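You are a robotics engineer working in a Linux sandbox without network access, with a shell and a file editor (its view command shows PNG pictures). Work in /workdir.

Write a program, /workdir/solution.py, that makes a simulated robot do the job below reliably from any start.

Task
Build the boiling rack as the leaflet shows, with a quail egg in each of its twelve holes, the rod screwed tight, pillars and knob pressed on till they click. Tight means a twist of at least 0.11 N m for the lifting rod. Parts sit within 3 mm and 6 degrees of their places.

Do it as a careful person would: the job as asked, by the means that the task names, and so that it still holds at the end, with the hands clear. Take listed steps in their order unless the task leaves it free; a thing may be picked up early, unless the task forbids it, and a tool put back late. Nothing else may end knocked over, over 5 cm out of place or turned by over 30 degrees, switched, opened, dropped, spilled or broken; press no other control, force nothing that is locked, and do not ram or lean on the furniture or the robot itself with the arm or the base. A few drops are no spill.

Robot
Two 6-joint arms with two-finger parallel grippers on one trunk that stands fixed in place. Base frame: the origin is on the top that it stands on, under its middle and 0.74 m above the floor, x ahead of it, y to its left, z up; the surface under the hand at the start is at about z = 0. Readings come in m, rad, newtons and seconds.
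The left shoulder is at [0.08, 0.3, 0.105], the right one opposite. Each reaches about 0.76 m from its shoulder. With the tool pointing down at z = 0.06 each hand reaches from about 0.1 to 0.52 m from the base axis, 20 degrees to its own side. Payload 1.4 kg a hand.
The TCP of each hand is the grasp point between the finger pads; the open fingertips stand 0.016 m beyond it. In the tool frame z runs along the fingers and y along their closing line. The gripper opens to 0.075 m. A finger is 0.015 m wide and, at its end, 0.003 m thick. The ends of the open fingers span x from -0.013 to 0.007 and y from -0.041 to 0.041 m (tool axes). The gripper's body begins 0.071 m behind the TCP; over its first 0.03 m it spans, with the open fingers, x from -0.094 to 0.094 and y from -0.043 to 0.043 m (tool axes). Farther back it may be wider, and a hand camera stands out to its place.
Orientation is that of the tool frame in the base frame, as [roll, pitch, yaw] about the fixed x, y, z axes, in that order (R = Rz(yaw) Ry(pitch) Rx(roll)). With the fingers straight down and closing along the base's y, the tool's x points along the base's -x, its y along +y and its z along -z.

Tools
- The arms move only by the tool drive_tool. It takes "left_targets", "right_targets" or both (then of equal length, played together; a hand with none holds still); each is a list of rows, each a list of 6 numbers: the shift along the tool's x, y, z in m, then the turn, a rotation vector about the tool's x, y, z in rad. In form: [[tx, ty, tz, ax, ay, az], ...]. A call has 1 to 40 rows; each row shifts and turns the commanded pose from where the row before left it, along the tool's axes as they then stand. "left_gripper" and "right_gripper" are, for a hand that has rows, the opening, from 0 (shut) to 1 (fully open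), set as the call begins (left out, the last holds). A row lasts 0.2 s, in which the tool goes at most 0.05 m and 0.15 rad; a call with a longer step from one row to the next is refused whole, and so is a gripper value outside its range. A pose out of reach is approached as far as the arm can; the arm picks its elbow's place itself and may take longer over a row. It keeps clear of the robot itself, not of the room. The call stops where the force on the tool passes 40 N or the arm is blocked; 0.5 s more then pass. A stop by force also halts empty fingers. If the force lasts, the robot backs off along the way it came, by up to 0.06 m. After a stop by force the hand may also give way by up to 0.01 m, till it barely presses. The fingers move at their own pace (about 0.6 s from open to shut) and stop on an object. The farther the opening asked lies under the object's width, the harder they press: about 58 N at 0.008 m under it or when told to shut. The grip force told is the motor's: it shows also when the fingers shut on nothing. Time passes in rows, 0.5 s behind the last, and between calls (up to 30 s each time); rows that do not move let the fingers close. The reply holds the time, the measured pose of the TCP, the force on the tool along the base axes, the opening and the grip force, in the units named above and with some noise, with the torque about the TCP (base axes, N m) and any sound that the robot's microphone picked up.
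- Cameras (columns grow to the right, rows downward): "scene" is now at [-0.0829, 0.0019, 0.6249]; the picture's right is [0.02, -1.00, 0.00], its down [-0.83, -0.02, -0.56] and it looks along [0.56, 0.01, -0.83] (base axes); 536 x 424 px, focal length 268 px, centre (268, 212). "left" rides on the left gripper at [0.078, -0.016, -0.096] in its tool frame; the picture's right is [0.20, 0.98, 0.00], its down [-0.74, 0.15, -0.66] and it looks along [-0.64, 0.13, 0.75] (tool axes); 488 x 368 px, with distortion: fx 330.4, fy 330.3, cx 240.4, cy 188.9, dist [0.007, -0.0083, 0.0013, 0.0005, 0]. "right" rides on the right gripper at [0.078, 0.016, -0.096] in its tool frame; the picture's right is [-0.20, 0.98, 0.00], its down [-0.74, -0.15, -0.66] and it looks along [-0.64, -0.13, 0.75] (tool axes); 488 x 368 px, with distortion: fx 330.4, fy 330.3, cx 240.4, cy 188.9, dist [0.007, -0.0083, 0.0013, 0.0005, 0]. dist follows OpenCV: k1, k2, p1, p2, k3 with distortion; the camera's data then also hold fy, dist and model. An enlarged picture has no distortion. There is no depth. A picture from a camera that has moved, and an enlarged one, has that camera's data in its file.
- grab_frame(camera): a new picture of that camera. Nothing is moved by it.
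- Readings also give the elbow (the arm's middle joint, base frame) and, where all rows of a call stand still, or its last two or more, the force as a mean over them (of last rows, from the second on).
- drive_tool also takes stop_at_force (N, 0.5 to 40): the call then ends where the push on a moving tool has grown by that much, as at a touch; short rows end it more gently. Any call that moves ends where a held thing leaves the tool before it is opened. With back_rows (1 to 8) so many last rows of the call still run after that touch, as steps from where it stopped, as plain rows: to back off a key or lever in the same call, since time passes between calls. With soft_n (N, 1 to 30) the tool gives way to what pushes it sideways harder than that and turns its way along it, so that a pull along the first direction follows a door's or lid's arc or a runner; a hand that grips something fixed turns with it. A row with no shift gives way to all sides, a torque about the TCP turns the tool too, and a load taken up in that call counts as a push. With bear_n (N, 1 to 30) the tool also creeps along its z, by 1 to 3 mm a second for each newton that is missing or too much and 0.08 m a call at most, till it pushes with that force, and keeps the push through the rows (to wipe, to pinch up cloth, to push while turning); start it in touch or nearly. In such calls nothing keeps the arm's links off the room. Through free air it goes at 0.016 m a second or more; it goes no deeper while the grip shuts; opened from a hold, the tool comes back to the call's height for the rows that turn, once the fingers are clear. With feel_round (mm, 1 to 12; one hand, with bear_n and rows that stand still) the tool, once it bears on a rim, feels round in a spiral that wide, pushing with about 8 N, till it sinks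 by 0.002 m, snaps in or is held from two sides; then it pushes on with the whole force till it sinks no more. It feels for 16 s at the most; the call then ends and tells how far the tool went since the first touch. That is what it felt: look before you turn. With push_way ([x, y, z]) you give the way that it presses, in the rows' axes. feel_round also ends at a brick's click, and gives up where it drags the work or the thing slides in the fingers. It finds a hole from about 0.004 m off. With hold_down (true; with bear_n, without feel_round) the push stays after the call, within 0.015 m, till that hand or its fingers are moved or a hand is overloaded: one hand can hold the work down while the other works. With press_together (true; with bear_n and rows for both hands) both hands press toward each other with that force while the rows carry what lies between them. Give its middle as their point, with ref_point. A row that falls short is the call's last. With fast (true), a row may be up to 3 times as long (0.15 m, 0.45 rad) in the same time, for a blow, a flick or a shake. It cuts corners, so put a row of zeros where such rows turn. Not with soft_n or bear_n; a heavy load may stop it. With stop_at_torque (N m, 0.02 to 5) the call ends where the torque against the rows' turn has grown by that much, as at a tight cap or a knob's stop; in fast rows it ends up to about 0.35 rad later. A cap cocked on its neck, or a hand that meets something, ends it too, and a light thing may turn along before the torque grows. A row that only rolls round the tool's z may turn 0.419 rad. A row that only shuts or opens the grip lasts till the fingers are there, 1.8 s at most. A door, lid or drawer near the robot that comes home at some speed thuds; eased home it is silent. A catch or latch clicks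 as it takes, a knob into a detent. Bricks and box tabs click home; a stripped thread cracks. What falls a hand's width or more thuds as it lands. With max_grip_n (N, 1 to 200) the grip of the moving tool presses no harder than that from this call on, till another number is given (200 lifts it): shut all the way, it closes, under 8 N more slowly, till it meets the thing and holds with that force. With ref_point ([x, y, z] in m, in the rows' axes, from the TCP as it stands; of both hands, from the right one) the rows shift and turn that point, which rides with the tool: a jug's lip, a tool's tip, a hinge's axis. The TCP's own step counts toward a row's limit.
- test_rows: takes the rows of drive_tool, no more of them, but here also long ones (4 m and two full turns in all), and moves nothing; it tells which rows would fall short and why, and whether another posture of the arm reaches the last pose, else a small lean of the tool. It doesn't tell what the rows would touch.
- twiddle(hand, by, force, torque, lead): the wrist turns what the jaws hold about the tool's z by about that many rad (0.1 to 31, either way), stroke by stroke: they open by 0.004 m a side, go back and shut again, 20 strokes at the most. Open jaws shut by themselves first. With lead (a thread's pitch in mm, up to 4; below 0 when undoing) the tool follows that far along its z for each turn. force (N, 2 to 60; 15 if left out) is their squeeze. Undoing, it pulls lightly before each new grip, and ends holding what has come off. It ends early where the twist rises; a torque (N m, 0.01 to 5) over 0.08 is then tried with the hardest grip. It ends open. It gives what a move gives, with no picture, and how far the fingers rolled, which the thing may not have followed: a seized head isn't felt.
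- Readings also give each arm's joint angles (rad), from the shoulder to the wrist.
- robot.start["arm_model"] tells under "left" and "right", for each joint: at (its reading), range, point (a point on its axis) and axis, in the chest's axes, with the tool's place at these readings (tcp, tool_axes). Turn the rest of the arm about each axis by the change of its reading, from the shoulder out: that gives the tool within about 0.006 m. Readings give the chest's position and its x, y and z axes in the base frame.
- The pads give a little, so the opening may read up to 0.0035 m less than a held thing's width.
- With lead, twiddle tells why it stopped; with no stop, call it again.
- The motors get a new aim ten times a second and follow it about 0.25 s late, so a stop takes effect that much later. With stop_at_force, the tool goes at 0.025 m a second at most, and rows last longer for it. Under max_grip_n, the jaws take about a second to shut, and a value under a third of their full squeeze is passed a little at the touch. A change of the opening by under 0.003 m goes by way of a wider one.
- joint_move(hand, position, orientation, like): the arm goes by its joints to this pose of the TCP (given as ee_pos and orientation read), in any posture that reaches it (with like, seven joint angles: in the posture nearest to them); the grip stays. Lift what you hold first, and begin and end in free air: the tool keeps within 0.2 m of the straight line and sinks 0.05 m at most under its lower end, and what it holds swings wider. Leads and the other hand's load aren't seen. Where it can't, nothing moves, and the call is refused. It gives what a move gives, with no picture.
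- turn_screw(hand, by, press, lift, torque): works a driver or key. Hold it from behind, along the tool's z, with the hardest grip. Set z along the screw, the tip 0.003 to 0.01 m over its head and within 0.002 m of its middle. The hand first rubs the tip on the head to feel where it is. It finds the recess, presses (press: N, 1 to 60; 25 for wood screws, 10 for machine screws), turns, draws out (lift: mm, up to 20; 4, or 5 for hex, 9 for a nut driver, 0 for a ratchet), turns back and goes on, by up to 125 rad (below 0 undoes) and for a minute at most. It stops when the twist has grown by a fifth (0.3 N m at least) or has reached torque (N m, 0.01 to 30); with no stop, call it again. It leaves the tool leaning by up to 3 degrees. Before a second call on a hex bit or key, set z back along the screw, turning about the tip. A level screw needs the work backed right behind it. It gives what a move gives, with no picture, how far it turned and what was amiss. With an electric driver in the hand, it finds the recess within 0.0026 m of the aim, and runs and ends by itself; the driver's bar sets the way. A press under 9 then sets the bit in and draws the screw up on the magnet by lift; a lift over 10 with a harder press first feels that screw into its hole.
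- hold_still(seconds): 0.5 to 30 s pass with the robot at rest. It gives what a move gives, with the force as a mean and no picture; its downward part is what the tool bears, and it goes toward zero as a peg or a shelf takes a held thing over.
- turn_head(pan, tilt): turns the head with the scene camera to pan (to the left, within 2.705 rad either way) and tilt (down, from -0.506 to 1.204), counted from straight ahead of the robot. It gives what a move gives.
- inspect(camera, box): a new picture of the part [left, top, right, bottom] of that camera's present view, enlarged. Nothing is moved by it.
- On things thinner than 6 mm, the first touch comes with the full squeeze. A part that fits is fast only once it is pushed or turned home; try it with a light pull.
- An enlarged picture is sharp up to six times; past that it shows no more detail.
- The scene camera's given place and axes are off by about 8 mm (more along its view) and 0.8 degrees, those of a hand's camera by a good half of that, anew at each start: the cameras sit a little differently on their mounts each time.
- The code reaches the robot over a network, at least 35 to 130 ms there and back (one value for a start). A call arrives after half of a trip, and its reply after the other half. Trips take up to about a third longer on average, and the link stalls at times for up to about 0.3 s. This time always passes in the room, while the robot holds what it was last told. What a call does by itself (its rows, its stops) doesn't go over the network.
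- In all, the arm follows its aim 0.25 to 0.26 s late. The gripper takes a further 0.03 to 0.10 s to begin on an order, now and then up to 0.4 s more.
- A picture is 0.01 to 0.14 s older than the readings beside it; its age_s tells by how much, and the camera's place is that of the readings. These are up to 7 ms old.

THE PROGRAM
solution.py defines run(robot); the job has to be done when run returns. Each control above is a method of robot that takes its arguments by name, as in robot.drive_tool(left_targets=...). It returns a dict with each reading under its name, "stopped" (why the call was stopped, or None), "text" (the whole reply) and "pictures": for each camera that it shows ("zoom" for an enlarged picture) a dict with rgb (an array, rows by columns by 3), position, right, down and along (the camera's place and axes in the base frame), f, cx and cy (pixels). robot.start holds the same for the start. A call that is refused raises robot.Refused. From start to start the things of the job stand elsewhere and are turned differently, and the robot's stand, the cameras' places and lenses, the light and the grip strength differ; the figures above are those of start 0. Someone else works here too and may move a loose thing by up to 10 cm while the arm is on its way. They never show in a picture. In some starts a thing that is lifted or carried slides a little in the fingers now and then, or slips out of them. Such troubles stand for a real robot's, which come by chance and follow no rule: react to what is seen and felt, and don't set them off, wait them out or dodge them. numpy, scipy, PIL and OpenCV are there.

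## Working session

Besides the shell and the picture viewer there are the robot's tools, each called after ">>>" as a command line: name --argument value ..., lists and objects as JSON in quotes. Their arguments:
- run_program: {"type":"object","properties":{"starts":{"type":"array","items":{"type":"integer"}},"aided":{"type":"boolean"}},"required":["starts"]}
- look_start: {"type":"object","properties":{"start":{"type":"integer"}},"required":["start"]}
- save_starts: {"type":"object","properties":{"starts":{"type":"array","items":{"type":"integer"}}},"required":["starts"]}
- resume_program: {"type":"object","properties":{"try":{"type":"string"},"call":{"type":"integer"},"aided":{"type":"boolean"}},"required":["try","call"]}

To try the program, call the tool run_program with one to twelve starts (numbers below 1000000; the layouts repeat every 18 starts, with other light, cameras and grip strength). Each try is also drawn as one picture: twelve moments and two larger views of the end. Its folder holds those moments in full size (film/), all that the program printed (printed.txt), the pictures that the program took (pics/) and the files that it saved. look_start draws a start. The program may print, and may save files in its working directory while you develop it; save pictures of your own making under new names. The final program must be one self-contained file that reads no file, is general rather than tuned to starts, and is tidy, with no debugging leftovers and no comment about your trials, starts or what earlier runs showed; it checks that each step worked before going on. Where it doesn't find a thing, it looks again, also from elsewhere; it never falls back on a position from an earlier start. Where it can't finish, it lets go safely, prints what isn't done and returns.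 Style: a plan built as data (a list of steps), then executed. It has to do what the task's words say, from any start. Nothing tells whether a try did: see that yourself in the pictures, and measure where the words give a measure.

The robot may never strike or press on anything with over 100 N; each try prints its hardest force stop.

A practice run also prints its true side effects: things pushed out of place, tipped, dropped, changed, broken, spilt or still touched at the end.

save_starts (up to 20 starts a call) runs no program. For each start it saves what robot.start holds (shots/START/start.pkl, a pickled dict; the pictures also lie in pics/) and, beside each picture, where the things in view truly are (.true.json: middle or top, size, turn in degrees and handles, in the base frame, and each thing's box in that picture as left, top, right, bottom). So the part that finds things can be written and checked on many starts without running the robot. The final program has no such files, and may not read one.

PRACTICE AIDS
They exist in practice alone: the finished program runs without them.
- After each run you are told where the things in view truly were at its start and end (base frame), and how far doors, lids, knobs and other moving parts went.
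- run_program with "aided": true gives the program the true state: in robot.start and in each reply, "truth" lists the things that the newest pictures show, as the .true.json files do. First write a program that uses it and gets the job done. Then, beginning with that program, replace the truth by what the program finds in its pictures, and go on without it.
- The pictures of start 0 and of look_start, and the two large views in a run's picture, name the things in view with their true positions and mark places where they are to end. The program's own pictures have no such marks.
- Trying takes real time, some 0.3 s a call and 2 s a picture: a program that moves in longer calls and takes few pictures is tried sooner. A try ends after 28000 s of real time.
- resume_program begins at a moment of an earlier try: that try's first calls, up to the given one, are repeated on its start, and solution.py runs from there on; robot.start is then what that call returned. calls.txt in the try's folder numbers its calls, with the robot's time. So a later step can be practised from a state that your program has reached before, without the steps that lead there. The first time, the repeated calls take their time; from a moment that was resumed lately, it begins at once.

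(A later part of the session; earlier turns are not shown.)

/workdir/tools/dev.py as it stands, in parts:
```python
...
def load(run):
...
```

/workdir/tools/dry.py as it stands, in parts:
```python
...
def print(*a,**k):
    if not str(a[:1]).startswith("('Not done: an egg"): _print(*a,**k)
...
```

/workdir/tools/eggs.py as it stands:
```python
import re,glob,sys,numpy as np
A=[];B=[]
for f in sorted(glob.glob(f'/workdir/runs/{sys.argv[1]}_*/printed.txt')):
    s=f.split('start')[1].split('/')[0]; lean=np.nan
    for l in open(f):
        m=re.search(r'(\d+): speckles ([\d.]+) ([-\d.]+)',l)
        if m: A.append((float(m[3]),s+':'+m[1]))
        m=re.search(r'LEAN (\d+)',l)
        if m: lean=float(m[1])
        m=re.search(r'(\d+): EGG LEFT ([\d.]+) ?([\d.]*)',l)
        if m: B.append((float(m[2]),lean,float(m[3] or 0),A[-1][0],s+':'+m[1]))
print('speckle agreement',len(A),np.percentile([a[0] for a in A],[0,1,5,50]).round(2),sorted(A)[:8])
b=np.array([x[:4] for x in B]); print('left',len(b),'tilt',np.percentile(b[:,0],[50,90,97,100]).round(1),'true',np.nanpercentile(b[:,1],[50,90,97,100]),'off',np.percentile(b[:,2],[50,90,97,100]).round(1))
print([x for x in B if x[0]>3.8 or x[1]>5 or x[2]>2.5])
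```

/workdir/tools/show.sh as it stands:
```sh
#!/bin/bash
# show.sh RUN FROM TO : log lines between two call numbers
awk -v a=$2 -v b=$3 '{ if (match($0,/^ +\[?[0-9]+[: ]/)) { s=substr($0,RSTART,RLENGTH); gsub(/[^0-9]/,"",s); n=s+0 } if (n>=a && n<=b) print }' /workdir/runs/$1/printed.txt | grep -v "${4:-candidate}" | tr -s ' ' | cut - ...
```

>>> run_program --starts '[57,58,60,62,63,66,67,68,70,73,80,86]' --aided true

```text
start 57: the program ran to its end; ended at 431 s after 437 calls; force stops 0; side effects: none; picture: runs/022_start57/film.png
truly, at the start (base frame, m): egg rack base middle [0.273, -0.07, 0.016], turned -94.0 degrees; upper egg tier middle [0.443, 0.14, 0.01], turned -104.0 degrees; fresh quail egg middle [0.226, 0.193, 0.023], turned 114.0 degrees; fresh quail egg middle [0.275, 0.182, 0.023], turned 126.0 degrees; fresh quail egg middle [0.215, 0.144, 0.023], turned 37.0 degrees; fresh quail egg middle [0.264, 0.133, 0.023], turned 170.0 degrees; fresh quail egg middle [0.204, 0.095, 0.023], turned -7.0 degrees; fresh quail egg middle [0.253, 0.084, 0.023], turned -159.0 degrees; fresh quail egg middle [0.236, -0.242, 0.023], turned -2.0 degrees; fresh quail egg middle [0.286, -0.241, 0.023], turned 3.0 degrees; fresh quail egg middle [0.238, -0.292, 0.023], turned 7.0 degrees; fresh quail egg middle [0.288, -0.291, 0.023], turned 112.0 degrees; fresh quail egg middle [0.239, -0.342, 0.023], turned -138.0 degrees; fresh quail egg middle [0.289, -0.341, 0.023], turned 63.0 degrees; rack pillar middle [0.119, -0.189, 0.028], turned -175.0 degrees; rack pillar middle [0.634, -0.324, 0.028], turned -79.0 degrees
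truly, at the end (base frame, m): egg rack base middle [0.198, -0.039, 0.016], turned -100.0 degrees; upper egg tier middle [0.443, 0.14, 0.01], turned -104.0 degrees; fresh quail egg middle [0.226, 0.193, 0.023], turned 114.0 degrees; fresh quail egg middle [0.275, 0.182, 0.023], turned 126.0 degrees; fresh quail egg middle [0.215, 0.144, 0.023], turned 37.0 degrees; fresh quail egg middle [0.264, 0.133, 0.023], turned 170.0 degrees; fresh quail egg middle [0.204, 0.095, 0.023], turned -7.0 degrees; fresh quail egg middle [0.253, 0.084, 0.023], turned -159.0 degrees; fresh quail egg middle [0.236, -0.242, 0.023], turned -2.0 degrees; fresh quail egg middle [0.286, -0.241, 0.023], turned 3.0 degrees; fresh quail egg middle [0.238, -0.292, 0.023], turned 7.0 degrees; fresh quail egg middle [0.288, -0.291, 0.023], turned 112.0 degrees; fresh quail egg middle [0.239, -0.342, 0.023], turned -138.0 degrees; fresh quail egg middle [0.289, -0.341, 0.023], turned 63.0 degrees; rack pillar middle [0.265, -0.051, 0.043], turned 116.0 degrees; rack pillar middle [0.634, -0.324, 0.028], turned -79.0 degrees

start 58: the program ran to its end; ended at 498 s after 425 calls; force stops 0; side effects: none; picture: runs/022_start58/film.png
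truly, at the start (base frame, m): egg rack base middle [0.347, -0.042, 0.016], turned -89.0 degrees; upper egg tier middle [0.445, 0.193, 0.01], turned 69.0 degrees; fresh quail egg middle [0.219, 0.213, 0.023], turned 103.0 degrees; fresh quail egg middle [0.264, 0.193, 0.023], turned 115.0 degrees; fresh quail egg middle [0.198, 0.167, 0.023], turned 26.0 degrees; fresh quail egg middle [0.244, 0.147, 0.023], turned 159.0 degrees; fresh quail egg middle [0.178, 0.121, 0.023], turned -19.0 degrees; fresh quail egg middle [0.224, 0.101, 0.023], turned -170.0 degrees; fresh quail egg middle [0.195, -0.236, 0.023], turned 17.0 degrees; fresh quail egg middle [0.241, -0.218, 0.023], turned 23.0 degrees; fresh quail egg middle [0.213, -0.283, 0.023], turned 26.0 degrees; fresh quail egg middle [0.26, -0.264, 0.023], turned 132.0 degrees; fresh quail egg middle [0.231, -0.329, 0.023], turned -119.0 degrees; fresh quail egg middle [0.278, -0.311, 0.023], turned 82.0 degrees; rack pillar middle [0.237, -0.104, 0.028], turned 174.0 degrees; rack pillar middle [0.346, -0.337, 0.028], turned 180.0 degrees
truly, at the end (base frame, m): egg rack base middle [0.347, -0.042, 0.016], turned -89.0 degrees; upper egg tier middle [0.446, 0.192, 0.01], turned 65.0 degrees; fresh quail egg middle [0.389, -0.017, 0.024], turned -161.0 degrees; fresh quail egg middle [0.262, 0.192, 0.023], turned 90.0 degrees; fresh quail egg middle [0.346, 0.006, 0.024], turned 46.0 degrees; fresh quail egg middle [0.242, 0.146, 0.023], turned 144.0 degrees; fresh quail egg middle [0.305, -0.019, 0.024], turned -9.0 degrees; fresh quail egg middle [0.222, 0.1, 0.023], turned 117.0 degrees; fresh quail egg middle [0.349, -0.09, 0.024], turned 67.0 degrees; fresh quail egg middle [0.242, -0.218, 0.023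], turned 5.0 degrees; fresh quail egg middle [0.306, -0.068, 0.024], turned 93.0 degrees; fresh quail egg middle [0.389, -0.065, 0.024], turned -91.0 degrees; fresh quail egg middle [0.231, -0.329, 0.023], turned -39.0 degrees; fresh quail egg middle [0.278, -0.312, 0.023], turned 67.0 degrees; rack pillar middle [0.415, -0.041, 0.043], turned 162.0 degrees; rack pillar middle [0.312, 0.016, 0.043], turned -119.0 degrees

start 60: the program ran to its end; ended at 973 s after 829 calls; force stops 0; side effects: none; picture: runs/022_start60/film.png
truly, at the start (base frame, m): egg rack base middle [0.269, 0.027, 0.016], turned -72.0 degrees; upper egg tier middle [0.45, 0.285, 0.01], turned -89.0 degrees; fresh quail egg middle [0.233, 0.277, 0.023], turned 116.0 degrees; fresh quail egg middle [0.282, 0.268, 0.023], turned 128.0 degrees; fresh quail egg middle [0.223, 0.228, 0.023], turned 39.0 degrees; fresh quail egg middle [0.272, 0.219, 0.023], turned 172.0 degrees; fresh quail egg middle [0.214, 0.179, 0.023], turned -6.0 degrees; fresh quail egg middle [0.263, 0.17, 0.023], turned -157.0 degrees; fresh quail egg middle [0.232, -0.114, 0.023], turned -2.0 degrees; fresh quail egg middle [0.282, -0.112, 0.023], turned 4.0 degrees; fresh quail egg middle [0.234, -0.164, 0.023], turned 8.0 degrees; fresh quail egg middle [0.284, -0.162, 0.023], turned 113.0 degrees; fresh quail egg middle [0.237, -0.214, 0.023], turned -137.0 degrees; fresh quail egg middle [0.286, -0.212, 0.023], turned 64.0 degrees; rack pillar middle [0.472, 0.108, 0.028], turned -137.0 degrees; rack pillar middle [0.363, -0.31, 0.028], turned 129.0 degrees
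truly, at the end (base frame, m): egg rack base middle [0.27, 0.026, 0.016], turned -77.0 degrees; upper egg tier middle [0.27, 0.026, 0.071], turned -77.0 degrees; fresh quail egg middle [0.224, 0.04, 0.073], turned -37.0 degrees; fresh quail egg middle [0.259, 0.073, 0.073], turned 178.0 degrees; fresh quail egg middle [0.316, 0.012, 0.073], turned -29.0 degrees; fresh quail egg middle [0.259, 0.073, 0.024], turned -122.0 degrees; fresh quail egg middle [0.305, 0.059, 0.073], turned -62.0 degrees; fresh quail egg middle [0.235, -0.006, 0.073], turned -94.0 degrees; fresh quail egg middle [0.281, -0.021, 0.073], turned -126.0 degrees; fresh quail egg middle [0.315, 0.012, 0.024], turned -4.0 degrees; rack pillar middle [0.223, 0.076, 0.043], turned -139.0 degrees; rack pillar middle [0.336, 0.041, 0.043], turned 173.0 degrees; lifting rod middle [0.27, 0.026, 0.078], turned -26.0 degrees; rack knob middle [0.27, 0.026, 0.143], turned -57.0 degrees; pot support arm middle [0.283, 0.459, 0.073], turned -89.0 degrees; pot support arm middle [0.338, 0.46, 0.073], turned -89.0 degrees

start 62: the program ran to its end; ended at 1656 s after 1223 calls; force stops 0; side effects: none; picture: runs/022_start62/film.png
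truly, at the start (base frame, m): egg rack base middle [0.216, 0.052, 0.016], turned 87.0 degrees; upper egg tier middle [0.439, 0.266, 0.01], turned 2.0 degrees; fresh quail egg middle [0.153, 0.287, 0.023], turned 161.0 degrees; fresh quail egg middle [0.194, 0.315, 0.023], turned 173.0 degrees; fresh quail egg middle [0.182, 0.245, 0.023], turned 84.0 degrees; fresh quail egg middle [0.223, 0.274, 0.023], turned -143.0 degrees; fresh quail egg middle [0.21, 0.204, 0.023], turned 40.0 degrees; fresh quail egg middle [0.251, 0.233, 0.023], turned -112.0 degrees; fresh quail egg middle [0.231, -0.104, 0.023], turned 9.0 degrees; fresh quail egg middle [0.28, -0.092, 0.023], turned 15.0 degrees; fresh quail egg middle [0.243, -0.152, 0.023], turned 18.0 degrees; fresh quail egg middle [0.292, -0.141, 0.023], turned 124.0 degrees; fresh quail egg middle [0.254, -0.201, 0.023], turned -127.0 degrees; fresh quail egg middle [0.303, -0.19, 0.023], turned 74.0 degrees; rack pillar middle [0.528, 0.154, 0.028], turned 71.0 degrees; rack pillar middle [0.522, -0.154, 0.028], turned 29.0 degrees
truly, at the end (base frame, m): egg rack base middle [0.215, 0.052, 0.016], turned 82.0 degrees; upper egg tier middle [0.214, 0.053, 0.071], turned -38.0 degrees; fresh quail egg middle [0.177, 0.082, 0.073], turned -83.0 degrees; fresh quail egg middle [0.221, 0.1, 0.073], turned -94.0 degrees; fresh quail egg middle [0.259, 0.071, 0.073], turned -176.0 degrees; fresh quail egg middle [0.17, 0.034, 0.073], turned 84.0 degrees; fresh quail egg middle [0.252, 0.023, 0.073], turned -16.0 degrees; fresh quail egg middle [0.208, 0.005, 0.073], turned -89.0 degrees; rack pillar middle [0.147, 0.061, 0.043], turned -24.0 degrees; lifting rod middle [0.215, 0.052, 0.078], turned -45.0 degrees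; rack knob middle [0.162, -0.162, 0.021], turned -88.0 degrees; pot support arm middle [0.28, 0.468, 0.073], turned -83.0 degrees; pot support arm middle [0.334, 0.474, 0.073], turned -83.0 degrees; pot support arm middle [0.388, 0.48, 0.073], turned -83.0 degrees; pulp egg holder middle [0.203, 0.256, 0.007], turned -56.0 degrees; arm holder middle [0.335, 0.47, 0.026], turned -83.0 degrees

start 63: the program ran to its end; ended at 938 s after 810 calls; force stops 0; side effects: none; picture: runs/022_start63/film.png
truly, at the start (base frame, m): egg rack base middle [0.226, -0.072, 0.016], turned 150.0 degrees; upper egg tier middle [0.446, 0.139, 0.01], turned 101.0 degrees; fresh quail egg middle [0.194, 0.219, 0.023], turned 107.0 degrees; fresh quail egg middle [0.241, 0.202, 0.023], turned 119.0 degrees; fresh quail egg middle [0.177, 0.172, 0.023], turned 30.0 degrees; fresh quail egg middle [0.224, 0.155, 0.023], turned 163.0 degrees; fresh quail egg middle [0.16, 0.125, 0.023], turned -15.0 degrees; fresh quail egg middle [0.207, 0.108, 0.023], turned -166.0 degrees; fresh quail egg middle [0.25, -0.215, 0.023], turned -4.0 degrees; fresh quail egg middle [0.3, -0.215, 0.023], turned 2.0 degrees; fresh quail egg middle [0.25, -0.265, 0.023], turned 5.0 degrees; fresh quail egg middle [0.3, -0.265, 0.023], turned 111.0 degrees; fresh quail egg middle [0.25, -0.315, 0.023], turned -140.0 degrees; fresh quail egg middle [0.3, -0.315, 0.023], turned 61.0 degrees; rack pillar middle [0.508, -0.091, 0.028], turned 148.0 degrees; rack pillar middle [0.393, -0.05, 0.028], turned -41.0 degrees
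truly, at the end (base frame, m): egg rack base middle [0.224, -0.072, 0.016], turned 144.0 degrees; upper egg tier middle [0.225, -0.072, 0.071], turned 24.0 degrees; fresh quail egg middle [0.181, -0.092, 0.024], turned 15.0 degrees; fresh quail egg middle [0.229, -0.024, 0.073], turned -65.0 degrees; fresh quail egg middle [0.186, -0.044, 0.073], turned 54.0 degrees; fresh quail egg middle [0.22, -0.12, 0.073], turned -102.0 degrees; fresh quail egg middle [0.181, -0.092, 0.073], turned 130.0 degrees; fresh quail egg middle [0.264, -0.1, 0.024], turned -175.0 degrees; fresh quail egg middle [0.264, -0.1, 0.073], turned 41.0 degrees; fresh quail egg middle [0.268, -0.053, 0.073], turned 82.0 degrees; rack pillar middle [0.185, -0.127, 0.043], turned -112.0 degrees; rack pillar middle [0.292, -0.079, 0.043], turned 11.0 degrees; rack pillar middle [0.196, -0.01, 0.043], turned -90.0 degrees; lifting rod middle [0.224, -0.072, 0.078], turned -39.0 degrees; rack knob middle [0.224, -0.072, 0.143], turned 21.0 degrees; pot support arm middle [0.285, 0.359, 0.073], turned -90.0 degrees

start 66: the program ran to its end; ended at 998 s after 782 calls; force stops 0; side effects: none; picture: runs/022_start66/film.png
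truly, at the start (base frame, m): egg rack base middle [0.376, 0.047, 0.016], turned -93.0 degrees; upper egg tier middle [0.443, 0.297, 0.01], turned -96.0 degrees; fresh quail egg middle [0.135, 0.161, 0.023], turned 163.0 degrees; fresh quail egg middle [0.175, 0.191, 0.023], turned 175.0 degrees; fresh quail egg middle [0.165, 0.121, 0.023], turned 86.0 degrees; fresh quail egg middle [0.205, 0.151, 0.023], turned -141.0 degrees; fresh quail egg middle [0.194, 0.081, 0.023], turned 42.0 degrees; fresh quail egg middle [0.235, 0.111, 0.023], turned -110.0 degrees; fresh quail egg middle [0.142, -0.107, 0.023], turned 13.0 degrees; fresh quail egg middle [0.19, -0.092, 0.023], turned 19.0 degrees; fresh quail egg middle [0.157, -0.155, 0.023], turned 22.0 degrees; fresh quail egg middle [0.205, -0.14, 0.023], turned 128.0 degrees; fresh quail egg middle [0.172, -0.203, 0.023], turned -123.0 degrees; fresh quail egg middle [0.219, -0.188, 0.023], turned 78.0 degrees; rack pillar middle [0.28, -0.109, 0.028], turned -89.0 degrees; rack pillar middle [0.237, -0.03, 0.028], turned 104.0 degrees
truly, at the end (base frame, m): egg rack base middle [0.377, 0.047, 0.016], turned -100.0 degrees; upper egg tier middle [0.376, 0.047, 0.071], turned -100.0 degrees; fresh quail egg middle [0.34, 0.078, 0.024], turned -119.0 degrees; fresh quail egg middle [0.385, 0.094, 0.024], turned 31.0 degrees; fresh quail egg middle [0.413, 0.017, 0.073], turned -26.0 degrees; fresh quail egg middle [0.331, 0.031, 0.073], turned 75.0 degrees; fresh quail egg middle [0.421, 0.064, 0.073], turned -45.0 degrees; fresh quail egg middle [0.339, 0.078, 0.073], turned -48.0 degrees; fresh quail egg middle [0.384, 0.094, 0.073], turned 123.0 degrees; fresh quail egg middle [0.331, 0.03, 0.024],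 turned -90.0 degrees; fresh quail egg middle [0.368, 0.0, 0.073], turned 148.0 degrees; rack pillar middle [0.353, 0.111, 0.043], turned -68.0 degrees; rack pillar middle [0.333, -0.006, 0.043], turned -22.0 degrees; lifting rod middle [0.377, 0.047, 0.078], turned -69.0 degrees; rack knob middle [0.377, 0.047, 0.143], turned -20.0 degrees; pot support arm middle [0.309, 0.495, 0.073], turned -100.0 degrees

start 67: the program ran to its end; ended at 908 s after 736 calls; force stops 0; side effects: none; picture: runs/022_start67/film.png
truly, at the start (base frame, m): egg rack base middle [0.353, -0.061, 0.016], turned -91.0 degrees; upper egg tier middle [0.445, 0.189, 0.01], turned -79.0 degrees; fresh quail egg middle [0.129, 0.153, 0.023], turned 131.0 degrees; fresh quail egg middle [0.179, 0.157, 0.023], turned 143.0 degrees; fresh quail egg middle [0.133, 0.103, 0.023], turned 54.0 degrees; fresh quail egg middle [0.183, 0.107, 0.023], turned -173.0 degrees; fresh quail egg middle [0.137, 0.053, 0.023], turned 9.0 degrees; fresh quail egg middle [0.187, 0.057, 0.023], turned -142.0 degrees; fresh quail egg middle [0.252, -0.201, 0.023], turned -8.0 degrees; fresh quail egg middle [0.302, -0.204, 0.023], turned -2.0 degrees; fresh quail egg middle [0.249, -0.251, 0.023], turned 2.0 degrees; fresh quail egg middle [0.299, -0.254, 0.023], turned 107.0 degrees; fresh quail egg middle [0.246, -0.301, 0.023], turned -143.0 degrees; fresh quail egg middle [0.296, -0.304, 0.023], turned 58.0 degrees; rack pillar middle [0.325, 0.077, 0.028], turned 54.0 degrees; rack pillar middle [0.227, -0.003, 0.028], turned 67.0 degrees
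truly, at the end (base frame, m): egg rack base middle [0.354, -0.064, 0.016], turned -96.0 degrees; upper egg tier middle [0.354, -0.063, 0.071], turned -96.0 degrees; fresh quail egg middle [0.359, -0.016, 0.024], turned -170.0 degrees; fresh quail egg middle [0.31, -0.083, 0.073], turned 175.0 degrees; fresh quail egg middle [0.359, -0.016, 0.073], turned -85.0 degrees; fresh quail egg middle [0.349, -0.111, 0.073], turned 37.0 degrees; fresh quail egg middle [0.398, -0.045, 0.024], turned 149.0 degrees; fresh quail egg middle [0.393, -0.092, 0.073], turned 66.0 degrees; fresh quail egg middle [0.349, -0.112, 0.024], turned 8.0 degrees; fresh quail egg middle [0.398, -0.044, 0.073], turned -43.0 degrees; fresh quail egg middle [0.315, -0.035, 0.073], turned -27.0 degrees; rack pillar middle [0.314, -0.119, 0.043], turned 124.0 degrees; rack pillar middle [0.326, -0.002, 0.043], turned 46.0 degrees; lifting rod middle [0.354, -0.064, 0.078], turned -41.0 degrees; rack knob middle [0.354, -0.064, 0.143], turned 71.0 degrees; pot support arm middle [0.285, 0.359, 0.073], turned -90.0 degrees

start 68: the program ran to its end; ended at 1145 s after 977 calls; force stops 0; side effects: none; picture: runs/022_start68/film.png
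truly, at the start (base frame, m): egg rack base middle [0.421, 0.041, 0.016], turned -92.0 degrees; upper egg tier middle [0.444, 0.223, 0.01], turned -94.0 degrees; fresh quail egg middle [0.173, 0.215, 0.023], turned 106.0 degrees; fresh quail egg middle [0.22, 0.197, 0.023], turned 118.0 degrees; fresh quail egg middle [0.155, 0.168, 0.023], turned 29.0 degrees; fresh quail egg middle [0.202, 0.15, 0.023], turned 162.0 degrees; fresh quail egg middle [0.138, 0.121, 0.023], turned -15.0 degrees; fresh quail egg middle [0.184, 0.103, 0.023], turned -167.0 degrees; fresh quail egg middle [0.242, -0.111, 0.023], turned -1.0 degrees; fresh quail egg middle [0.292, -0.108, 0.023], turned 5.0 degrees; fresh quail egg middle [0.245, -0.161, 0.023], turned 9.0 degrees; fresh quail egg middle [0.296, -0.158, 0.023], turned 114.0 degrees; fresh quail egg middle [0.249, -0.211, 0.023], turned -136.0 degrees; fresh quail egg middle [0.298, -0.208, 0.023], turned 65.0 degrees; rack pillar middle [0.237, -0.053, 0.028], turned -25.0 degrees; rack pillar middle [0.154, -0.1, 0.028], turned 125.0 degrees
truly, at the end (base frame, m): egg rack base middle [0.416, 0.042, 0.016], turned -100.0 degrees; upper egg tier middle [0.416, 0.041, 0.071], turned -100.0 degrees; fresh quail egg middle [0.38, 0.072, 0.073], turned 179.0 degrees; fresh quail egg middle [0.461, 0.058, 0.073], turned 174.0 degrees; fresh quail egg middle [0.461, 0.059, 0.024], turned 28.0 degrees; fresh quail egg middle [0.453, 0.011, 0.073], turned -99.0 degrees; fresh quail egg middle [0.453, 0.011, 0.024], turned 120.0 degrees; fresh quail egg middle [0.425, 0.089, 0.073], turned -65.0 degrees; fresh quail egg middle [0.371, 0.025, 0.073], turned -23.0 degrees; fresh quail egg middle [0.408, -0.006, 0.073],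 turned -3.0 degrees; rack pillar middle [0.483, 0.031, 0.043], turned -3.0 degrees; rack pillar middle [0.373, -0.01, 0.043], turned 86.0 degrees; lifting rod middle [0.416, 0.042, 0.078], turned -43.0 degrees; rack knob middle [0.416, 0.042, 0.143], turned -35.0 degrees; pot support arm middle [0.285, 0.459, 0.073], turned -90.0 degrees; pot support arm middle [0.34, 0.459, 0.073], turned -90.0 degrees

start 70: the program ran to its end; ended at 1116 s after 860 calls; force stops 0; side effects: cs rack was pushed out of place; picture: runs/022_start70/film.png
truly, at the start (base frame, m): egg rack base middle [0.17, 0.012, 0.016], turned -90.0 degrees; upper egg tier middle [0.434, 0.306, 0.01], turned -96.0 degrees; fresh quail egg middle [0.248, 0.265, 0.023], turned 113.0 degrees; fresh quail egg middle [0.296, 0.253, 0.023], turned 125.0 degrees; fresh quail egg middle [0.236, 0.216, 0.023], turned 35.0 degrees; fresh quail egg middle [0.284, 0.204, 0.023], turned 169.0 degrees; fresh quail egg middle [0.224, 0.168, 0.023], turned -9.0 degrees; fresh quail egg middle [0.272, 0.156, 0.023], turned -160.0 degrees; fresh quail egg middle [0.303, -0.163, 0.023], turned -2.0 degrees; fresh quail egg middle [0.353, -0.161, 0.023], turned 4.0 degrees; fresh quail egg middle [0.304, -0.213, 0.023], turned 7.0 degrees; fresh quail egg middle [0.355, -0.211, 0.023], turned 112.0 degrees; fresh quail egg middle [0.306, -0.263, 0.023], turned -138.0 degrees; fresh quail egg middle [0.356, -0.261, 0.023], turned 63.0 degrees; rack pillar middle [0.191, -0.107, 0.028], turned 55.0 degrees; rack pillar middle [0.373, -0.017, 0.028], turned 24.0 degrees
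truly, at the end (base frame, m): egg rack base middle [0.169, 0.014, 0.016], turned -96.0 degrees; upper egg tier middle [0.169, 0.014, 0.071], turned 144.0 degrees; fresh quail egg middle [0.213, 0.033, 0.073], turned 82.0 degrees; fresh quail egg middle [0.175, 0.062, 0.073], turned 12.0 degrees; fresh quail egg middle [0.174, 0.062, 0.024], turned -75.0 degrees; fresh quail egg middle [0.13, 0.043, 0.073], turned 168.0 degrees; fresh quail egg middle [0.125, -0.005, 0.073], turned -21.0 degrees; fresh quail egg middle [0.207, -0.014, 0.024], turned -8.0 degrees; fresh quail egg middle [0.164, -0.034, 0.073], turned -142.0 degrees; fresh quail egg middle [0.208, -0.015, 0.073], turned 66.0 degrees; rack pillar middle [0.237, 0.007, 0.043], turned 49.0 degrees; rack pillar middle [0.142, 0.076, 0.043], turned -3.0 degrees; lifting rod middle [0.169, 0.014, 0.078], turned -34.0 degrees; rack knob middle [0.169, 0.014, 0.143], turned -167.0 degrees; pot support arm middle [0.279, 0.532, 0.073], turned -126.0 degrees; pot support arm middle [0.235, 0.565, 0.073], turned -126.0 degrees

start 73: the program ran to its end; ended at 1125 s after 923 calls; force stops 0; side effects: none; picture: runs/022_start73/film.png
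truly, at the start (base frame, m): egg rack base middle [0.355, -0.04, 0.016], turned -89.0 degrees; upper egg tier middle [0.433, 0.179, 0.01], turned -172.0 degrees; fresh quail egg middle [0.165, 0.205, 0.023], turned 149.0 degrees; fresh quail egg middle [0.211, 0.223, 0.023], turned 161.0 degrees; fresh quail egg middle [0.184, 0.158, 0.023], turned 71.0 degrees; fresh quail egg middle [0.23, 0.177, 0.023], turned -155.0 degrees; fresh quail egg middle [0.202, 0.112, 0.023], turned 27.0 degrees; fresh quail egg middle [0.249, 0.131, 0.023], turned -124.0 degrees; fresh quail egg middle [0.211, -0.211, 0.023], turned 6.0 degrees; fresh quail egg middle [0.26, -0.203, 0.023], turned 12.0 degrees; fresh quail egg middle [0.219, -0.261, 0.023], turned 15.0 degrees; fresh quail egg middle [0.268, -0.252, 0.023], turned 120.0 degrees; fresh quail egg middle [0.228, -0.31, 0.023], turned -130.0 degrees; fresh quail egg middle [0.277, -0.302, 0.023], turned 71.0 degrees; rack pillar middle [0.19, -0.015, 0.028], turned -57.0 degrees; rack pillar middle [0.452, -0.121, 0.007], turned -180.0 degrees
truly, at the end (base frame, m): egg rack base middle [0.354, -0.042, 0.016], turned -95.0 degrees; upper egg tier middle [0.355, -0.041, 0.071], turned 145.0 degrees; fresh quail egg middle [0.315, -0.014, 0.073], turned 69.0 degrees; fresh quail egg middle [0.359, 0.006, 0.073], turned 72.0 degrees; fresh quail egg middle [0.398, -0.021, 0.073], turned 118.0 degrees; fresh quail egg middle [0.394, -0.069, 0.073], turned -143.0 degrees; fresh quail egg middle [0.311, -0.062, 0.073], turned -83.0 degrees; fresh quail egg middle [0.311, -0.062, 0.024], turned 165.0 degrees; fresh quail egg middle [0.351, -0.089, 0.073], turned 0.0 degrees; fresh quail egg middle [0.394, -0.07,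 0.024], turned 136.0 degrees; rack pillar middle [0.315, -0.098, 0.043], turned -67.0 degrees; rack pillar middle [0.325, 0.02, 0.043], turned -8.0 degrees; lifting rod middle [0.354, -0.042, 0.078], turned -50.0 degrees; rack knob middle [0.354, -0.042, 0.143], turned 134.0 degrees; pot support arm middle [0.285, 0.359, 0.073], turned -90.0 degrees; pot support arm middle [0.34, 0.359, 0.073], turned -90.0 degrees

start 80: the program ran to its end; ended at 1060 s after 782 calls; force stops 0; side effects: none; picture: runs/022_start80/film.png
truly, at the start (base frame, m): egg rack base middle [0.216, 0.052, 0.016], turned 87.0 degrees; upper egg tier middle [0.439, 0.266, 0.01], turned 2.0 degrees; fresh quail egg middle [0.153, 0.287, 0.023], turned 161.0 degrees; fresh quail egg middle [0.194, 0.315, 0.023], turned 173.0 degrees; fresh quail egg middle [0.182, 0.245, 0.023], turned 84.0 degrees; fresh quail egg middle [0.223, 0.274, 0.023], turned -143.0 degrees; fresh quail egg middle [0.21, 0.204, 0.023], turned 40.0 degrees; fresh quail egg middle [0.251, 0.233, 0.023], turned -112.0 degrees; fresh quail egg middle [0.231, -0.104, 0.023], turned 9.0 degrees; fresh quail egg middle [0.28, -0.092, 0.023], turned 15.0 degrees; fresh quail egg middle [0.243, -0.152, 0.023], turned 18.0 degrees; fresh quail egg middle [0.292, -0.141, 0.023], turned 124.0 degrees; fresh quail egg middle [0.254, -0.201, 0.023], turned -127.0 degrees; fresh quail egg middle [0.303, -0.19, 0.023], turned 74.0 degrees; rack pillar middle [0.528, 0.154, 0.028], turned 71.0 degrees; rack pillar middle [0.522, -0.154, 0.028], turned 29.0 degrees
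truly, at the end (base frame, m): egg rack base middle [0.215, 0.051, 0.016], turned 84.0 degrees; upper egg tier middle [0.215, 0.052, 0.071], turned -35.0 degrees; fresh quail egg middle [0.259, 0.072, 0.073], turned -30.0 degrees; fresh quail egg middle [0.22, 0.1, 0.073], turned -52.0 degrees; fresh quail egg middle [0.176, 0.079, 0.073], turned 151.0 degrees; fresh quail egg middle [0.211, 0.004, 0.024], turned -18.0 degrees; fresh quail egg middle [0.172, 0.031, 0.073], turned 107.0 degrees; fresh quail egg middle [0.172, 0.031, 0.024], turned 115.0 degrees; fresh quail egg middle [0.255, 0.024, 0.073], turned -135.0 degrees; fresh quail egg middle [0.211, 0.004, 0.073], turned 104.0 degrees; rack pillar middle [0.148, 0.058, 0.043], turned -24.0 degrees; rack pillar middle [0.255, 0.107, 0.043], turned 114.0 degrees; lifting rod middle [0.215, 0.051, 0.078], turned -29.0 degrees; rack knob middle [0.215, 0.051, 0.143], turned -148.0 degrees; pot support arm middle [0.315, 0.489, 0.073], turned -107.0 degrees; pot support arm middle [0.263, 0.505, 0.073], turned -107.0 degrees

start 86: the program ran to its end; ended at 1178 s after 948 calls; force stops 0; side effects: none; picture: runs/022_start86/film.png
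truly, at the start (base frame, m): egg rack base middle [0.421, 0.041, 0.016], turned -92.0 degrees; upper egg tier middle [0.444, 0.223, 0.01], turned -94.0 degrees; fresh quail egg middle [0.173, 0.215, 0.023], turned 106.0 degrees; fresh quail egg middle [0.22, 0.197, 0.023], turned 118.0 degrees; fresh quail egg middle [0.155, 0.168, 0.023], turned 29.0 degrees; fresh quail egg middle [0.202, 0.15, 0.023], turned 162.0 degrees; fresh quail egg middle [0.138, 0.121, 0.023], turned -15.0 degrees; fresh quail egg middle [0.184, 0.103, 0.023], turned -167.0 degrees; fresh quail egg middle [0.242, -0.111, 0.023], turned -1.0 degrees; fresh quail egg middle [0.292, -0.108, 0.023], turned 5.0 degrees; fresh quail egg middle [0.245, -0.161, 0.023], turned 9.0 degrees; fresh quail egg middle [0.296, -0.158, 0.023], turned 114.0 degrees; fresh quail egg middle [0.249, -0.211, 0.023], turned -136.0 degrees; fresh quail egg middle [0.298, -0.208, 0.023], turned 65.0 degrees; rack pillar middle [0.237, -0.053, 0.028], turned -25.0 degrees; rack pillar middle [0.154, -0.1, 0.028], turned 125.0 degrees
truly, at the end (base frame, m): egg rack base middle [0.409, 0.042, 0.016], turned -108.0 degrees; upper egg tier middle [0.41, 0.042, 0.071], turned -107.0 degrees; fresh quail egg middle [0.363, 0.031, 0.073], turned 31.0 degrees; fresh quail egg middle [0.377, 0.077, 0.073], turned 126.0 degrees; fresh quail egg middle [0.424, 0.088, 0.073], turned -179.0 degrees; fresh quail egg middle [0.456, 0.052, 0.073], turned -44.0 degrees; fresh quail egg middle [0.456, 0.052, 0.024], turned 106.0 degrees; fresh quail egg middle [0.442, 0.007, 0.073], turned -32.0 degrees; fresh quail egg middle [0.395, -0.004, 0.073], turned -1.0 degrees; fresh quail egg middle [0.441, 0.007, 0.024],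 turned 16.0 degrees; rack pillar middle [0.474, 0.022, 0.043], turned -11.0 degrees; rack pillar middle [0.359, -0.004, 0.043], turned 78.0 degrees; lifting rod middle [0.409, 0.042, 0.078], turned -65.0 degrees; rack knob middle [0.409, 0.042, 0.143], turned -35.0 degrees; pot support arm middle [0.285, 0.459, 0.073], turned -90.0 degrees; pot support arm middle [0.34, 0.459, 0.073], turned -90.0 degrees
```

```bash
cd /workdir; cat tools/brief.py | head -30; python3 tools/brief.py 022 150 | cut -c1-200 | head -90; python3 tools/eggs.py 022
```

```text
import sys,re,glob
for d in sorted(glob.glob(f'/workdir/runs/{sys.argv[1]}*'),key=lambda d:int(d.split('start')[-1])):
    L=open(d+'/printed.txt').read().split('\n'); print('==',d.split('/')[-1],[l for l in L if l.startswith('real')])
    eggs=[];tr=''
    for i,l in enumerate(L):
        if 'TRUTH fresh' in l: tr=l.split('LEAN')[-1].strip()
        if 'EGG LEFT' in l: eggs.append('%.1f/%s'%(float(l.split('EGG LEFT')[1].split()[0]),tr))
        if 'MOUNTED egg' in l: eggs.append('|')
        if re.search(r'Trouble|Not done|Error|Traceback|aren.t clear|REFOUND|TIGHT|CHECK|  File',l) or (l.startswith('   [') and 'snap' not in l) or re.search(r'travel.*cost ([2-9]|\d\d)',l): print('  ',re.sub(r'\s+',' ',l)[:int(sys.argv[2]) if len(sys.argv)>2 else 170])
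    print('   eggs',' '.join(eggs))
== 022_start57 ['real 1125 cpu 203 calls 437']
   Trouble in the step 'look the table over': the head camera doesn't find the base
   Trouble in the step 'press the three pillars onto the base': the pillar isn't where it should be
    251: REFOUND base [ 0.12 -3.14 0. 0. 0. 0.41]
    255: REFOUND upper tier [ 0.16 0.04 0. 0. 0. -0. ]
   Trouble in the step 'press the three pillars onto the base': the pillar isn't where it should be
    299: REFOUND base [ 0.11 -0.03 0. 0. 0. 0. ]
    303: REFOUND upper tier [-0. -0. 0. 0. 0. -0.]
   Trouble in the step 'press the three pillars onto the base': the pillar isn't where it should be
    [341 drive_tool] stops so far: 1 | stopped in row 10 (right hand): the arm was blocked; the commanded pose is now the measured one
   Trouble in the step 'press the three pillars onto the base': the right arm was stopped on its way
    [342 drive_tool] stops so far: 1
    [343 drive_tool] stops so far: 1
    [344 drive_tool] stops so far: 1
    [345 drive_tool] stops so far: 1
    349: REFOUND base [ 0. -0. 0. 0. 0. -0.]
    353: REFOUND upper tier [-0.01 -0. 0. 0. 0. 0. ]
    [385 drive_tool] stops so far: 1
   Trouble in the step 'press the three pillars onto the base': the pillar isn't where it should be
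    [388 drive_tool] stops so far: 1
    [389 drive_tool] stops so far: 1
    [390 drive_tool] stops so far: 1
    [391 drive_tool] stops so far: 1
    395: REFOUND base [-0. 0. 0. 0. 0. -0.]
    399: REFOUND upper tier [0.01 0. 0. 0. 0. 0. ]
    [431 drive_tool] stops so far: 1
   Trouble in the step 'press the three pillars onto the base': the pillar isn't where it should be
    [434 drive_tool] stops so far: 1
    [435 drive_tool] stops so far: 1
    [436 drive_tool] stops so far: 1
    [437 drive_tool] stops so far: 1
   Not done: press the three pillars onto the base
   Not done: stand six eggs in the base
   Not done: lay the upper tier on the pillars
   Not done: set the rod through the hub
   Not done: screw the rod tight
   Not done: stand six eggs in the upper tier
   Not done: press the knob onto the rod
   eggs 
== 022_start58 ['real 1166 cpu 162 calls 425']
    [366 drive_tool] stopped in row 7 (left hand): the held thing left the tool; the commanded pose is now the measured one
   Trouble in the step 'lay the upper tier on the pillars': the left arm was stopped on its way
    375: REFOUND base [ 0.14 -1.01 0. 0. 0. -0.13]
    379: REFOUND upper tier [0. 0. 0. 0. 0. 0.]
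   Trouble in the step 'lay the upper tier on the pillars': the head camera doesn't find the upper tier
    387: REFOUND base [0. 0.01 0. 0. 0. 0. ]
    391: REFOUND upper tier [0. 0. 0. 0. 0. 0.]
   Trouble in the step 'lay the upper tier on the pillars': the head camera doesn't find the upper tier
    397: REFOUND base [ 0. -0.01 0. 0. 0. 0. ]
    401: REFOUND upper tier [0. 0. 0. 0. 0. 0.]
   Trouble in the step 'lay the upper tier on the pillars': the head camera doesn't find the upper tier
    409: REFOUND base [-0. 0. 0. 0. 0. 0.01]
    413: REFOUND upper tier [0. 0. 0. 0. 0. 0.]
   Trouble in the step 'lay the upper tier on the pillars': the head camera doesn't find the upper tier
    419: REFOUND base [-0. -0. 0. 0. 0. -0.01]
    423: REFOUND upper tier [0. 0. 0. 0. 0. 0.]
   Trouble in the step 'lay the upper tier on the pillars': the head camera doesn't find the upper tier
   Not done: lay the upper tier on the pillars
   Not done: set the rod through the hub
   Not done: screw the rod tight
   Not done: stand six eggs in the upper tier
   Not done: press the knob onto the rod
   eggs 2.2/2 | 0.2/1 | 1.0/0 | 3.6/4 | 0.4/0 | 1.9/3 1.4/3 |
== 022_start60 ['real 2017 cpu 201 calls 829']
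   Trouble in the step 'lay the upper tier on the pillars': the upper tier isn't where it should be
    368: REFOUND base [0.55 0.58 0. 0. 0. 0.03]
    372: REFOUND upper tier [ 17. -79.08 0. 0. 0. -0.46]
    643: TIGHT [-0.77 -0.25 0. ]
   eggs 2.5/3 | 1.6/1 | 0.2/1 | 1.7/1 | 0.6/3 | 0.5/1 | 1.0/0 | 1.3/1 | 1.8/3 | 1.3/1 | 0.6/0 | 0.9/0 |
== 022_start62 ['real 3232 cpu 694 calls 1223']
   Trouble in the step 'lay the upper tier on the pillars': the upper tier isn't where it should be
    349: REFOUND base [ 0.2 1.71 0. 0. 0. -0.04]
    353: REFOUND upper tier [-19.61 -60.39 0. 0. 0. 0.96]
    560: TIGHT [-0.04 -0.56 0. ]
   Trouble in the step 'press the knob onto the rod': the knob isn't where it should be
    738: REFOUND upper tier [ 0.07 3.57 0. 0. 0. -0.11]
   Trouble in the step 'press the knob onto the rod': no knob is in sight
    838: REFOUND upper tier [0.02 0.02 0. 0. 0. 0.02]
   Trouble in the step 'press the knob onto the rod': no knob is in sight
    935: REFOUND upper tier [ 0.03 0. 0. 0. 0. -0. ]
   Trouble in the step 'press the knob onto the rod': no knob is in sight
    1034: REFOUND upper tier [ 0. 0. 0. 0. 0. -0.01]
   Trouble in the step 'press the knob onto the rod': no knob is in sight
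    1130: REFOUND upper tier [-0.01 -0.01 0. 0. 0. 0. ]
   Trouble in the step 'press the knob onto the rod': no knob is in sight
   Not done: press the knob onto the rod
   eggs 0.7/0 | 1.8/2 | 0.6/1 | 0.9/0 | 0.4/0 | 0.9/2 | 1.4/1 | 0.2/0 | 2.9/4 | 1.8/4 | 1.0/0 | 2.0/4 |
== 022_start63 ['real 2027 cpu 191 calls 810']
    637: TIGHT [0.6 0.08 0. ]
   eggs 1.9/2 | 0.7/1 | 1.2/1 | 1.4/0 | 0.4/1 | 0.8/0 | 1.2/2 | 2.4/3 | 0.9/0 | 0.6/0 | 0.3/0 | 0.4/1 |
speckle agreement 620 [0.55 0.72 0.78 0.91] [(0.547, '67:692'), (0.614, '68:228'), (0.648, '68:797'), (0.68, '63:698'), (0.714, '68:800'), (0.722, '63:709'), (0.724, '67:703'), (0.724, '73:786')]
left 131 tilt [1.  2.2 3.7 4.6] true [1. 3. 4. 4.] off [0.4 1.  1.3 3.9]
[(1.883, 3.0, 3.239, 0.911, '58:338'), (4.071, 3.0, 0.237, 0.876, '68:868'), (3.73, 0.0, 3.883, 0.784, '68:880'), (4.565, 4.0, 0.245, 0.892, '68:933'), (3.928, 3.0, 0.086, 0.935, '86:220')]
```

```bash
cd /workdir && sed -i "s/(l.startswith('   \[') and 'snap' not in l)/(l.startswith('   [') and 'snap' not in l and not re.search(r'\\\\] stops so far: \\\\d+\$',l))/" tools/brief.py && python3 tools/brief.py 022 150 | cut -c1-200 | sed -n '/start66/,$p' | grep -v eggs; tools/show.sh 022_start58 352 384 'candidate' 190
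```

```text
== 022_start66 ['real 1985 cpu 190 calls 782']
    580: TIGHT [ 0.44 -1.85 0. ]
== 022_start67 ['real 1882 cpu 174 calls 736']
    564: TIGHT [ 0.01 -0.92 0. ]
== 022_start68 ['real 2451 cpu 248 calls 977']
    739: TIGHT [0.51 0.49 0. ]
== 022_start70 ['real 2279 cpu 314 calls 860']
    77: travel right option 16 cost 3.596
    [158 drive_tool] stopped in row 7 (right hand): the held thing left the tool; the commanded pose is now the measured one
   Trouble in the step 'press the three pillars onto the base': the right arm was stopped on its way
    167: REFOUND base [0.67 1.07 0. 0. 0. 0.03]
    171: REFOUND upper tier [0.02 0.01 0. 0. 0. 0. ]
    688: TIGHT [-0.43 -0.8 0. ]
== 022_start73 ['real 2438 cpu 312 calls 923']
   Trouble in the step 'press the three pillars onto the base': the pillar isn't where it should be
    145: REFOUND base [ 1.79 0.31 0. 0. 0. -0.13]
    149: REFOUND upper tier [ 0.02 0. 0. 0. 0. -0.01]
    739: TIGHT [ 0.2 -0.74 0. ]
== 022_start80 ['real 2104 cpu 242 calls 782']
   Trouble in the step 'look the table over': the head camera doesn't find the upper tier
    600: TIGHT [ 0.22 -0.25 0. ]
== 022_start86 ['real 2346 cpu 229 calls 948']
    732: TIGHT [0.99 0.27 0. ]
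 352: see upper tier share 0.984 372 agree 0.668 off [-0.43 -0.82 -1.4 0.17 0. -0.11] pinch [ 0.08 -2.74 30.1 ]
 354: see upper tier share 1.0 351 agree 0.693 off [-0.62 0.02 0.51 0.08 0. -0.11] pinch [-0.32 -1.32 8.9 ]
 354: pick error [ 0.68 -1.32 -0.1 ]
 356: see upper tier share 1.0 358 agree 0.686 off [ 0.06 -0.33 -0.08 -0.06 0.01 -0.02] pinch [-0.68 -1.29 9.06]
 356: pick error [ 0.32 -1.29 0.06]
 358: see upper tier share 0.997 358 agree 0.687 off [-0.43 -0.4 -0.27 -0.01 0.08 0. ] pinch [-0.69 -1.23 9.09]
 358: pick error [ 0.31 -1.23 0.09]
 360: see upper tier share 1.0 359 agree 0.689 off [ 0.1 0.37 -0.02 0.05 -0.01 0.02] pinch [-0.69 -1.2 9.11]
 360: pick error [ 0.31 -1.2 0.11]
 362: see upper tier share 1.0 359 agree 0.692 off [-0.17 -0.67 -0.04 -0.11 0.03 -0. ] pinch [-0.69 -1.14 9.15]
 362: pick error [ 0.31 -1.14 0.15]
 363: gripped 22.7 57.7
 365: see upper tier share 0.963 361 agree 0.61 off [-0.14 0.25 0.05 0.17 -0. -0.19] pinch [-1.09 -0.51 9.19]
 [366 drive_tool] stopped in row 7 (left hand): the held thing left the tool; the commanded pose is now the measured one
Trouble in the step 'lay the upper tier on the pillars': the left arm was stopped on its way
 375: REFOUND base [ 0.14 -1.01 0. 0. 0. -0.13]
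 379: REFOUND upper tier [0. 0. 0. 0. 0. 0.]
Trouble in the step 'lay the upper tier on the pillars': the head camera doesn't find the upper tier
```

```bash
cd /workdir && export OMP_NUM_THREADS=1 && cat > tools/calls.py <<'E'
# calls.py RUN_startS FROM TO : readings of the moving hand
import sys,pickle,numpy as np
np.set_printoptions(suppress=True,precision=3,linewidth=200)
L=pickle.load(open(f'/workdir/runs/{sys.argv[1]}/log.pkl','rb'))
for i in range(int(sys.argv[2]),min(int(sys.argv[3])+1,len(L))):
    n,k,r=L[i]
    if n!='drive_tool': continue
    h='left' if 'left_targets' in k else 'right'
    print(i,h[0],'rows',len(k[h+'_targets']),'t',r['t'],np.array(r[h+'_ee_pos']),'rpy',np.round(r[h+'_orientation'],2),'w',r[h+'_width'],'g',r[h+'_finger_force'],'F',r[h+'_ft_force'],r.get('heard') or '',(r['stopped'] or '')[:40])
E
python3 tools/calls.py 022_start58 363 372; python3 tools/calls.py 022_start70 154 163; tools/show.sh 022_start70 66 200 'candidate\|see \|pick err\|sight\|line up' 150; tail -c 3600 runs/022_start70/printed.txt | head -8 | cut -c1-200; ls runs/022_start70
```

```text
363 l rows 4 t 417.3 [0.445 0.193 0.019] rpy [3.13 0.19 3.04] w 0.0227 g 57.7 F [0.2, 1.8, 1.4]  
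364 l rows 3 t 418.5 [0.439 0.195 0.03 ] rpy [3.12 0.15 3.03] w 0.0227 g 58.0 F [-2.8, 0.7, -5.8]  
366 l rows 10 t 421.2 [0.427 0.098 0.143] rpy [-3.14  0.23  2.79] w 0.0 g 44.9 F [5.2, -0.4, 1.4]  stopped in row 7 (left hand): the held t
367 l rows 1 t 422.0 [0.428 0.098 0.142] rpy [-3.14  0.23  2.79] w 0.0 g 45.2 F [3.3, -1.0, 1.0]  
368 l rows 3 t 423.4 [0.427 0.099 0.141] rpy [3.14 0.22 2.79] w 0.04 g 0.0 F [2.7, -1.2, 0.8]  
369 l rows 3 t 424.6 [0.426 0.097 0.174] rpy [-3.13  0.28  2.79] w 0.04 g 0.1 F [-1.7, 0.7, -1.9]  
370 l rows 9 t 427.1 [0.258 0.339 0.277] rpy [-3.14  0.61 -2.94] w 0.04 g 0.1 F [-0.9, 0.4, -1.1]  
371 r rows 1 t 427.8 [ 0.258 -0.34   0.275] rpy [-3.14  0.6   2.95] w 0.0364 g 0.0 F [-0.5, 0.1, 0.2]  
155 r rows 4 t 226.7 [ 0.372 -0.025  0.046] rpy [ 3.13  0.06 -2.43] w 0.0126 g 53.9 F [-0.8, -0.1, 0.1]  
156 r rows 3 t 227.9 [ 0.371 -0.025  0.065] rpy [ 3.13  0.05 -2.43] w 0.0126 g 54.0 F [-0.1, -0.6, -1.3]  
158 r rows 9 t 230.5 [ 0.239 -0.07   0.103] rpy [ 3.12  0.06 -2.23] w 0.0 g 41.5 F [-0.4, 0.0, -0.8]  stopped in row 7 (right hand): the held 
159 l rows 1 t 231.2 [0.259 0.34  0.274] rpy [-3.14  0.59 -2.94] w 0.0749 g 0.1 F [-1.0, 0.2, -0.8]  
160 r rows 1 t 232.0 [ 0.239 -0.071  0.103] rpy [ 3.12  0.06 -2.24] w 0.0 g 41.5 F [-1.0, -0.9, 0.3]  
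161 r rows 3 t 233.3 [ 0.239 -0.071  0.103] rpy [ 3.12  0.06 -2.24] w 0.0299 g 0.1 F [-0.3, -1.6, -0.2]  
162 r rows 3 t 234.5 [ 0.239 -0.072  0.135] rpy [ 3.12  0.06 -2.24] w 0.0299 g 0.1 F [-0.4, -1.3, -1.5]  
163 r rows 9 t 236.9 [ 0.262 -0.338  0.274] rpy [-3.14  0.6   2.94] w 0.0299 g 0.0 F [1.1, -0.3, 2.6]  
 76: head sees base 0.947 466 [-0.13 -0.03 0.03 0.02 -0.04 0.01]
 77: head sees upper tier 1.0 522 [0.03 0.01 0.03 0.03 0. 0. ]
 77: calibrated left misfit [3.02 3.79 4.3 2.04 2.73 1.75 4.58 1.91 2.72 1.98] off [-1.46 -0.25 -0.07 3.74 -2.94 1.33] sag [ 0. 0.01 0.01 0.07 0.11 -0
 77: viewpoints right 153
 77: travel right option 16 cost 3.596
 109: head sees base 0.949 467 [-0.11 -0.03 0.02 0.02 -0.04 0.01]
 110: head sees upper tier 1.0 522 [-0.03 -0. 0.08 0.03 0.01 0. ]
 110: calibrated right misfit [5.55 3.53 3.91 1.57 1.82 4.23 2.2 4.15 2.28 2.59] off [ 0.19 -0.17 0.74 -3.43 0.21 -3.67] sag [-0. 0.01 -0. 0.09 0.11 -
Done: look the table over
 110: saved None
 110: plan pillar [ 0.41 -0.03 0.01] inf
 110: plan pillar [ 0.41 -0.03 0.01] 38.579 left [180. -42.] [0.3 0.4 0. ]
 110: plan pillar [0.3 0.4 0.03] 1.647 left [60. 0.] [0.24 0.02 0.01]
 110: plan pillar [ 0.41 -0.03 0.01] 15.451 left [180. -75.] [0.25 0.5 0.01]
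 110: plan pillar [ 0.41 -0.03 0.01] 38.515 right [180. -48.] [ 0.28 -0.33 0. ]
 110: plan pillar [ 0.28 -0.33 0.03] 1.167 right [0. 0.] [0.24 0.02 0.01]
 110: plan pillar [ 0.41 -0.03 0.01] 3.116 right [180. -90.] [ 0.38 -0.33 0.01]
 110: plan pillar [ 0.41 -0.03 0.01] 38.729 left [180. -48.] [0.3 0.08 0. ]
 110: plan pillar [0.3 0.08 0.03] 1.317 left [315. 0.] [0.24 0.02 0.01]
 110: plan pillar [ 0.41 -0.03 0.01] 3.828 right [180. -90.] [0.3 0.08 0.01]
 110: plan pillar [ 0.19 -0.1 0.03] 1.212 right [60. 0.] [0.24 0.02 0.01]
 117: gripped 12.7 54.1
 132: set in [ 0.18 -0.43 -7.7 ] turn [0.02 0.17 0. ] lag 3.612 slop 4.261
 134: set in [-0.26 -0.73 -4.27] turn [-0.14 0.31 0. ] lag 2.604 slop 4.254
 135: press [-0.6 0.2 0.2] 3.475
 [136 drive_tool] heard: snap
 136: press [1.6 0.6 2.4] 7.131
 137: PRESSED True
 139: MOUNTED pillar None
 139: plan pillar [ 0.41 -0.03 0.01] inf
 139: plan pillar [ 0.41 -0.03 0.01] 38.579 left [180. -42.] [0.3 0.4 0. ]
 139: plan pillar [0.3 0.4 0.03] 1.684 left [60. 0.] [ 0.13 -0.04 0.01]
 139: plan pillar [ 0.41 -0.03 0.01] 15.451 left [180. -75.] [0.25 0.5 0.01]
 139: plan pillar [ 0.41 -0.03 0.01] 38.55 right [180. -48.] [ 0.22 -0.15 0. ]
 139: plan pillar [ 0.22 -0.15 0.03] 0.988 right [45. 0.] [ 0.13 -0.04 0.01]
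 139: plan pillar [ 0.41 -0.03 0.01] 3.045 right [180. -90.] [ 0.25 -0.1 0.01]
 139: plan pillar [ 0.41 -0.03 0.01] 38.254 right [180. -42.] [ 0.15 -0.12 0. ]
 139: plan pillar [ 0.15 -0.12 0.03] 0.97 right [90. 0.] [ 0.13 -0.04 0.01]
 139: plan pillar [ 0.41 -0.03 0.01] 3.23 right [180. -90.] [ 0.28 -0.08 0.01]
 139: plan pillar [ 0.37 -0.01 0.03] 1.718 right [45. 6.] [ 0.13 -0.04 0.01]
 146: wider 0.991 1.132 [ 0.01 0.19 -0.17 0. -0. 0. ]
 155: gripped 12.6 53.9
 [158 drive_tool] stopped in row 7 (right hand): the held thing left the tool; the commanded pose is now the measured one
Trouble in the step 'press the three pillars onto the base': the right arm was stopped on its way
 167: REFOUND base [0.67 1.07 0. 0. 0. 0.03]
 171: REFOUND upper tier [0.02 0.01 0. 0. 0. 0. ]
  ] pinch [-2.92  0.36  4.82]
  845: see knob share 0.815 400 agree 0.521 off [-0.04 -0.01  0.01 -0.01  0.06  0.  ] pinch [-2.91  0.38  4.81]
  846: line up [-0.17  0.44] air 9.176 turn [0.94 0.11 0.  ]
  848: line up [-0.07  0.82] air 3.733 turn [1.03 0.05 0.  ]
  850: set in [-0.3  -1.   -2.85] turn [0.67 0.14 0.  ] lag -1.928 slop 4.166
  851: press [1.1 0.9 0.9] -0.205
  852: press [0.7 0.8 3.2] 4.211
   [853 drive_tool] heard: snap
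calls.txt
film
film.png
log.pkl
pics
printed.txt
solution.py
state_110.bin
state_139.bin
state_242.bin
state_321.bin
state_346.bin
state_370.bin
state_392.bin
state_419.bin
state_449.bin
state_469.bin
state_499.bin
state_531.bin
state_689.bin
state_714.bin
state_742.bin
state_765.bin
state_786.bin
state_809.bin
state_835.bin
state_856.bin
```

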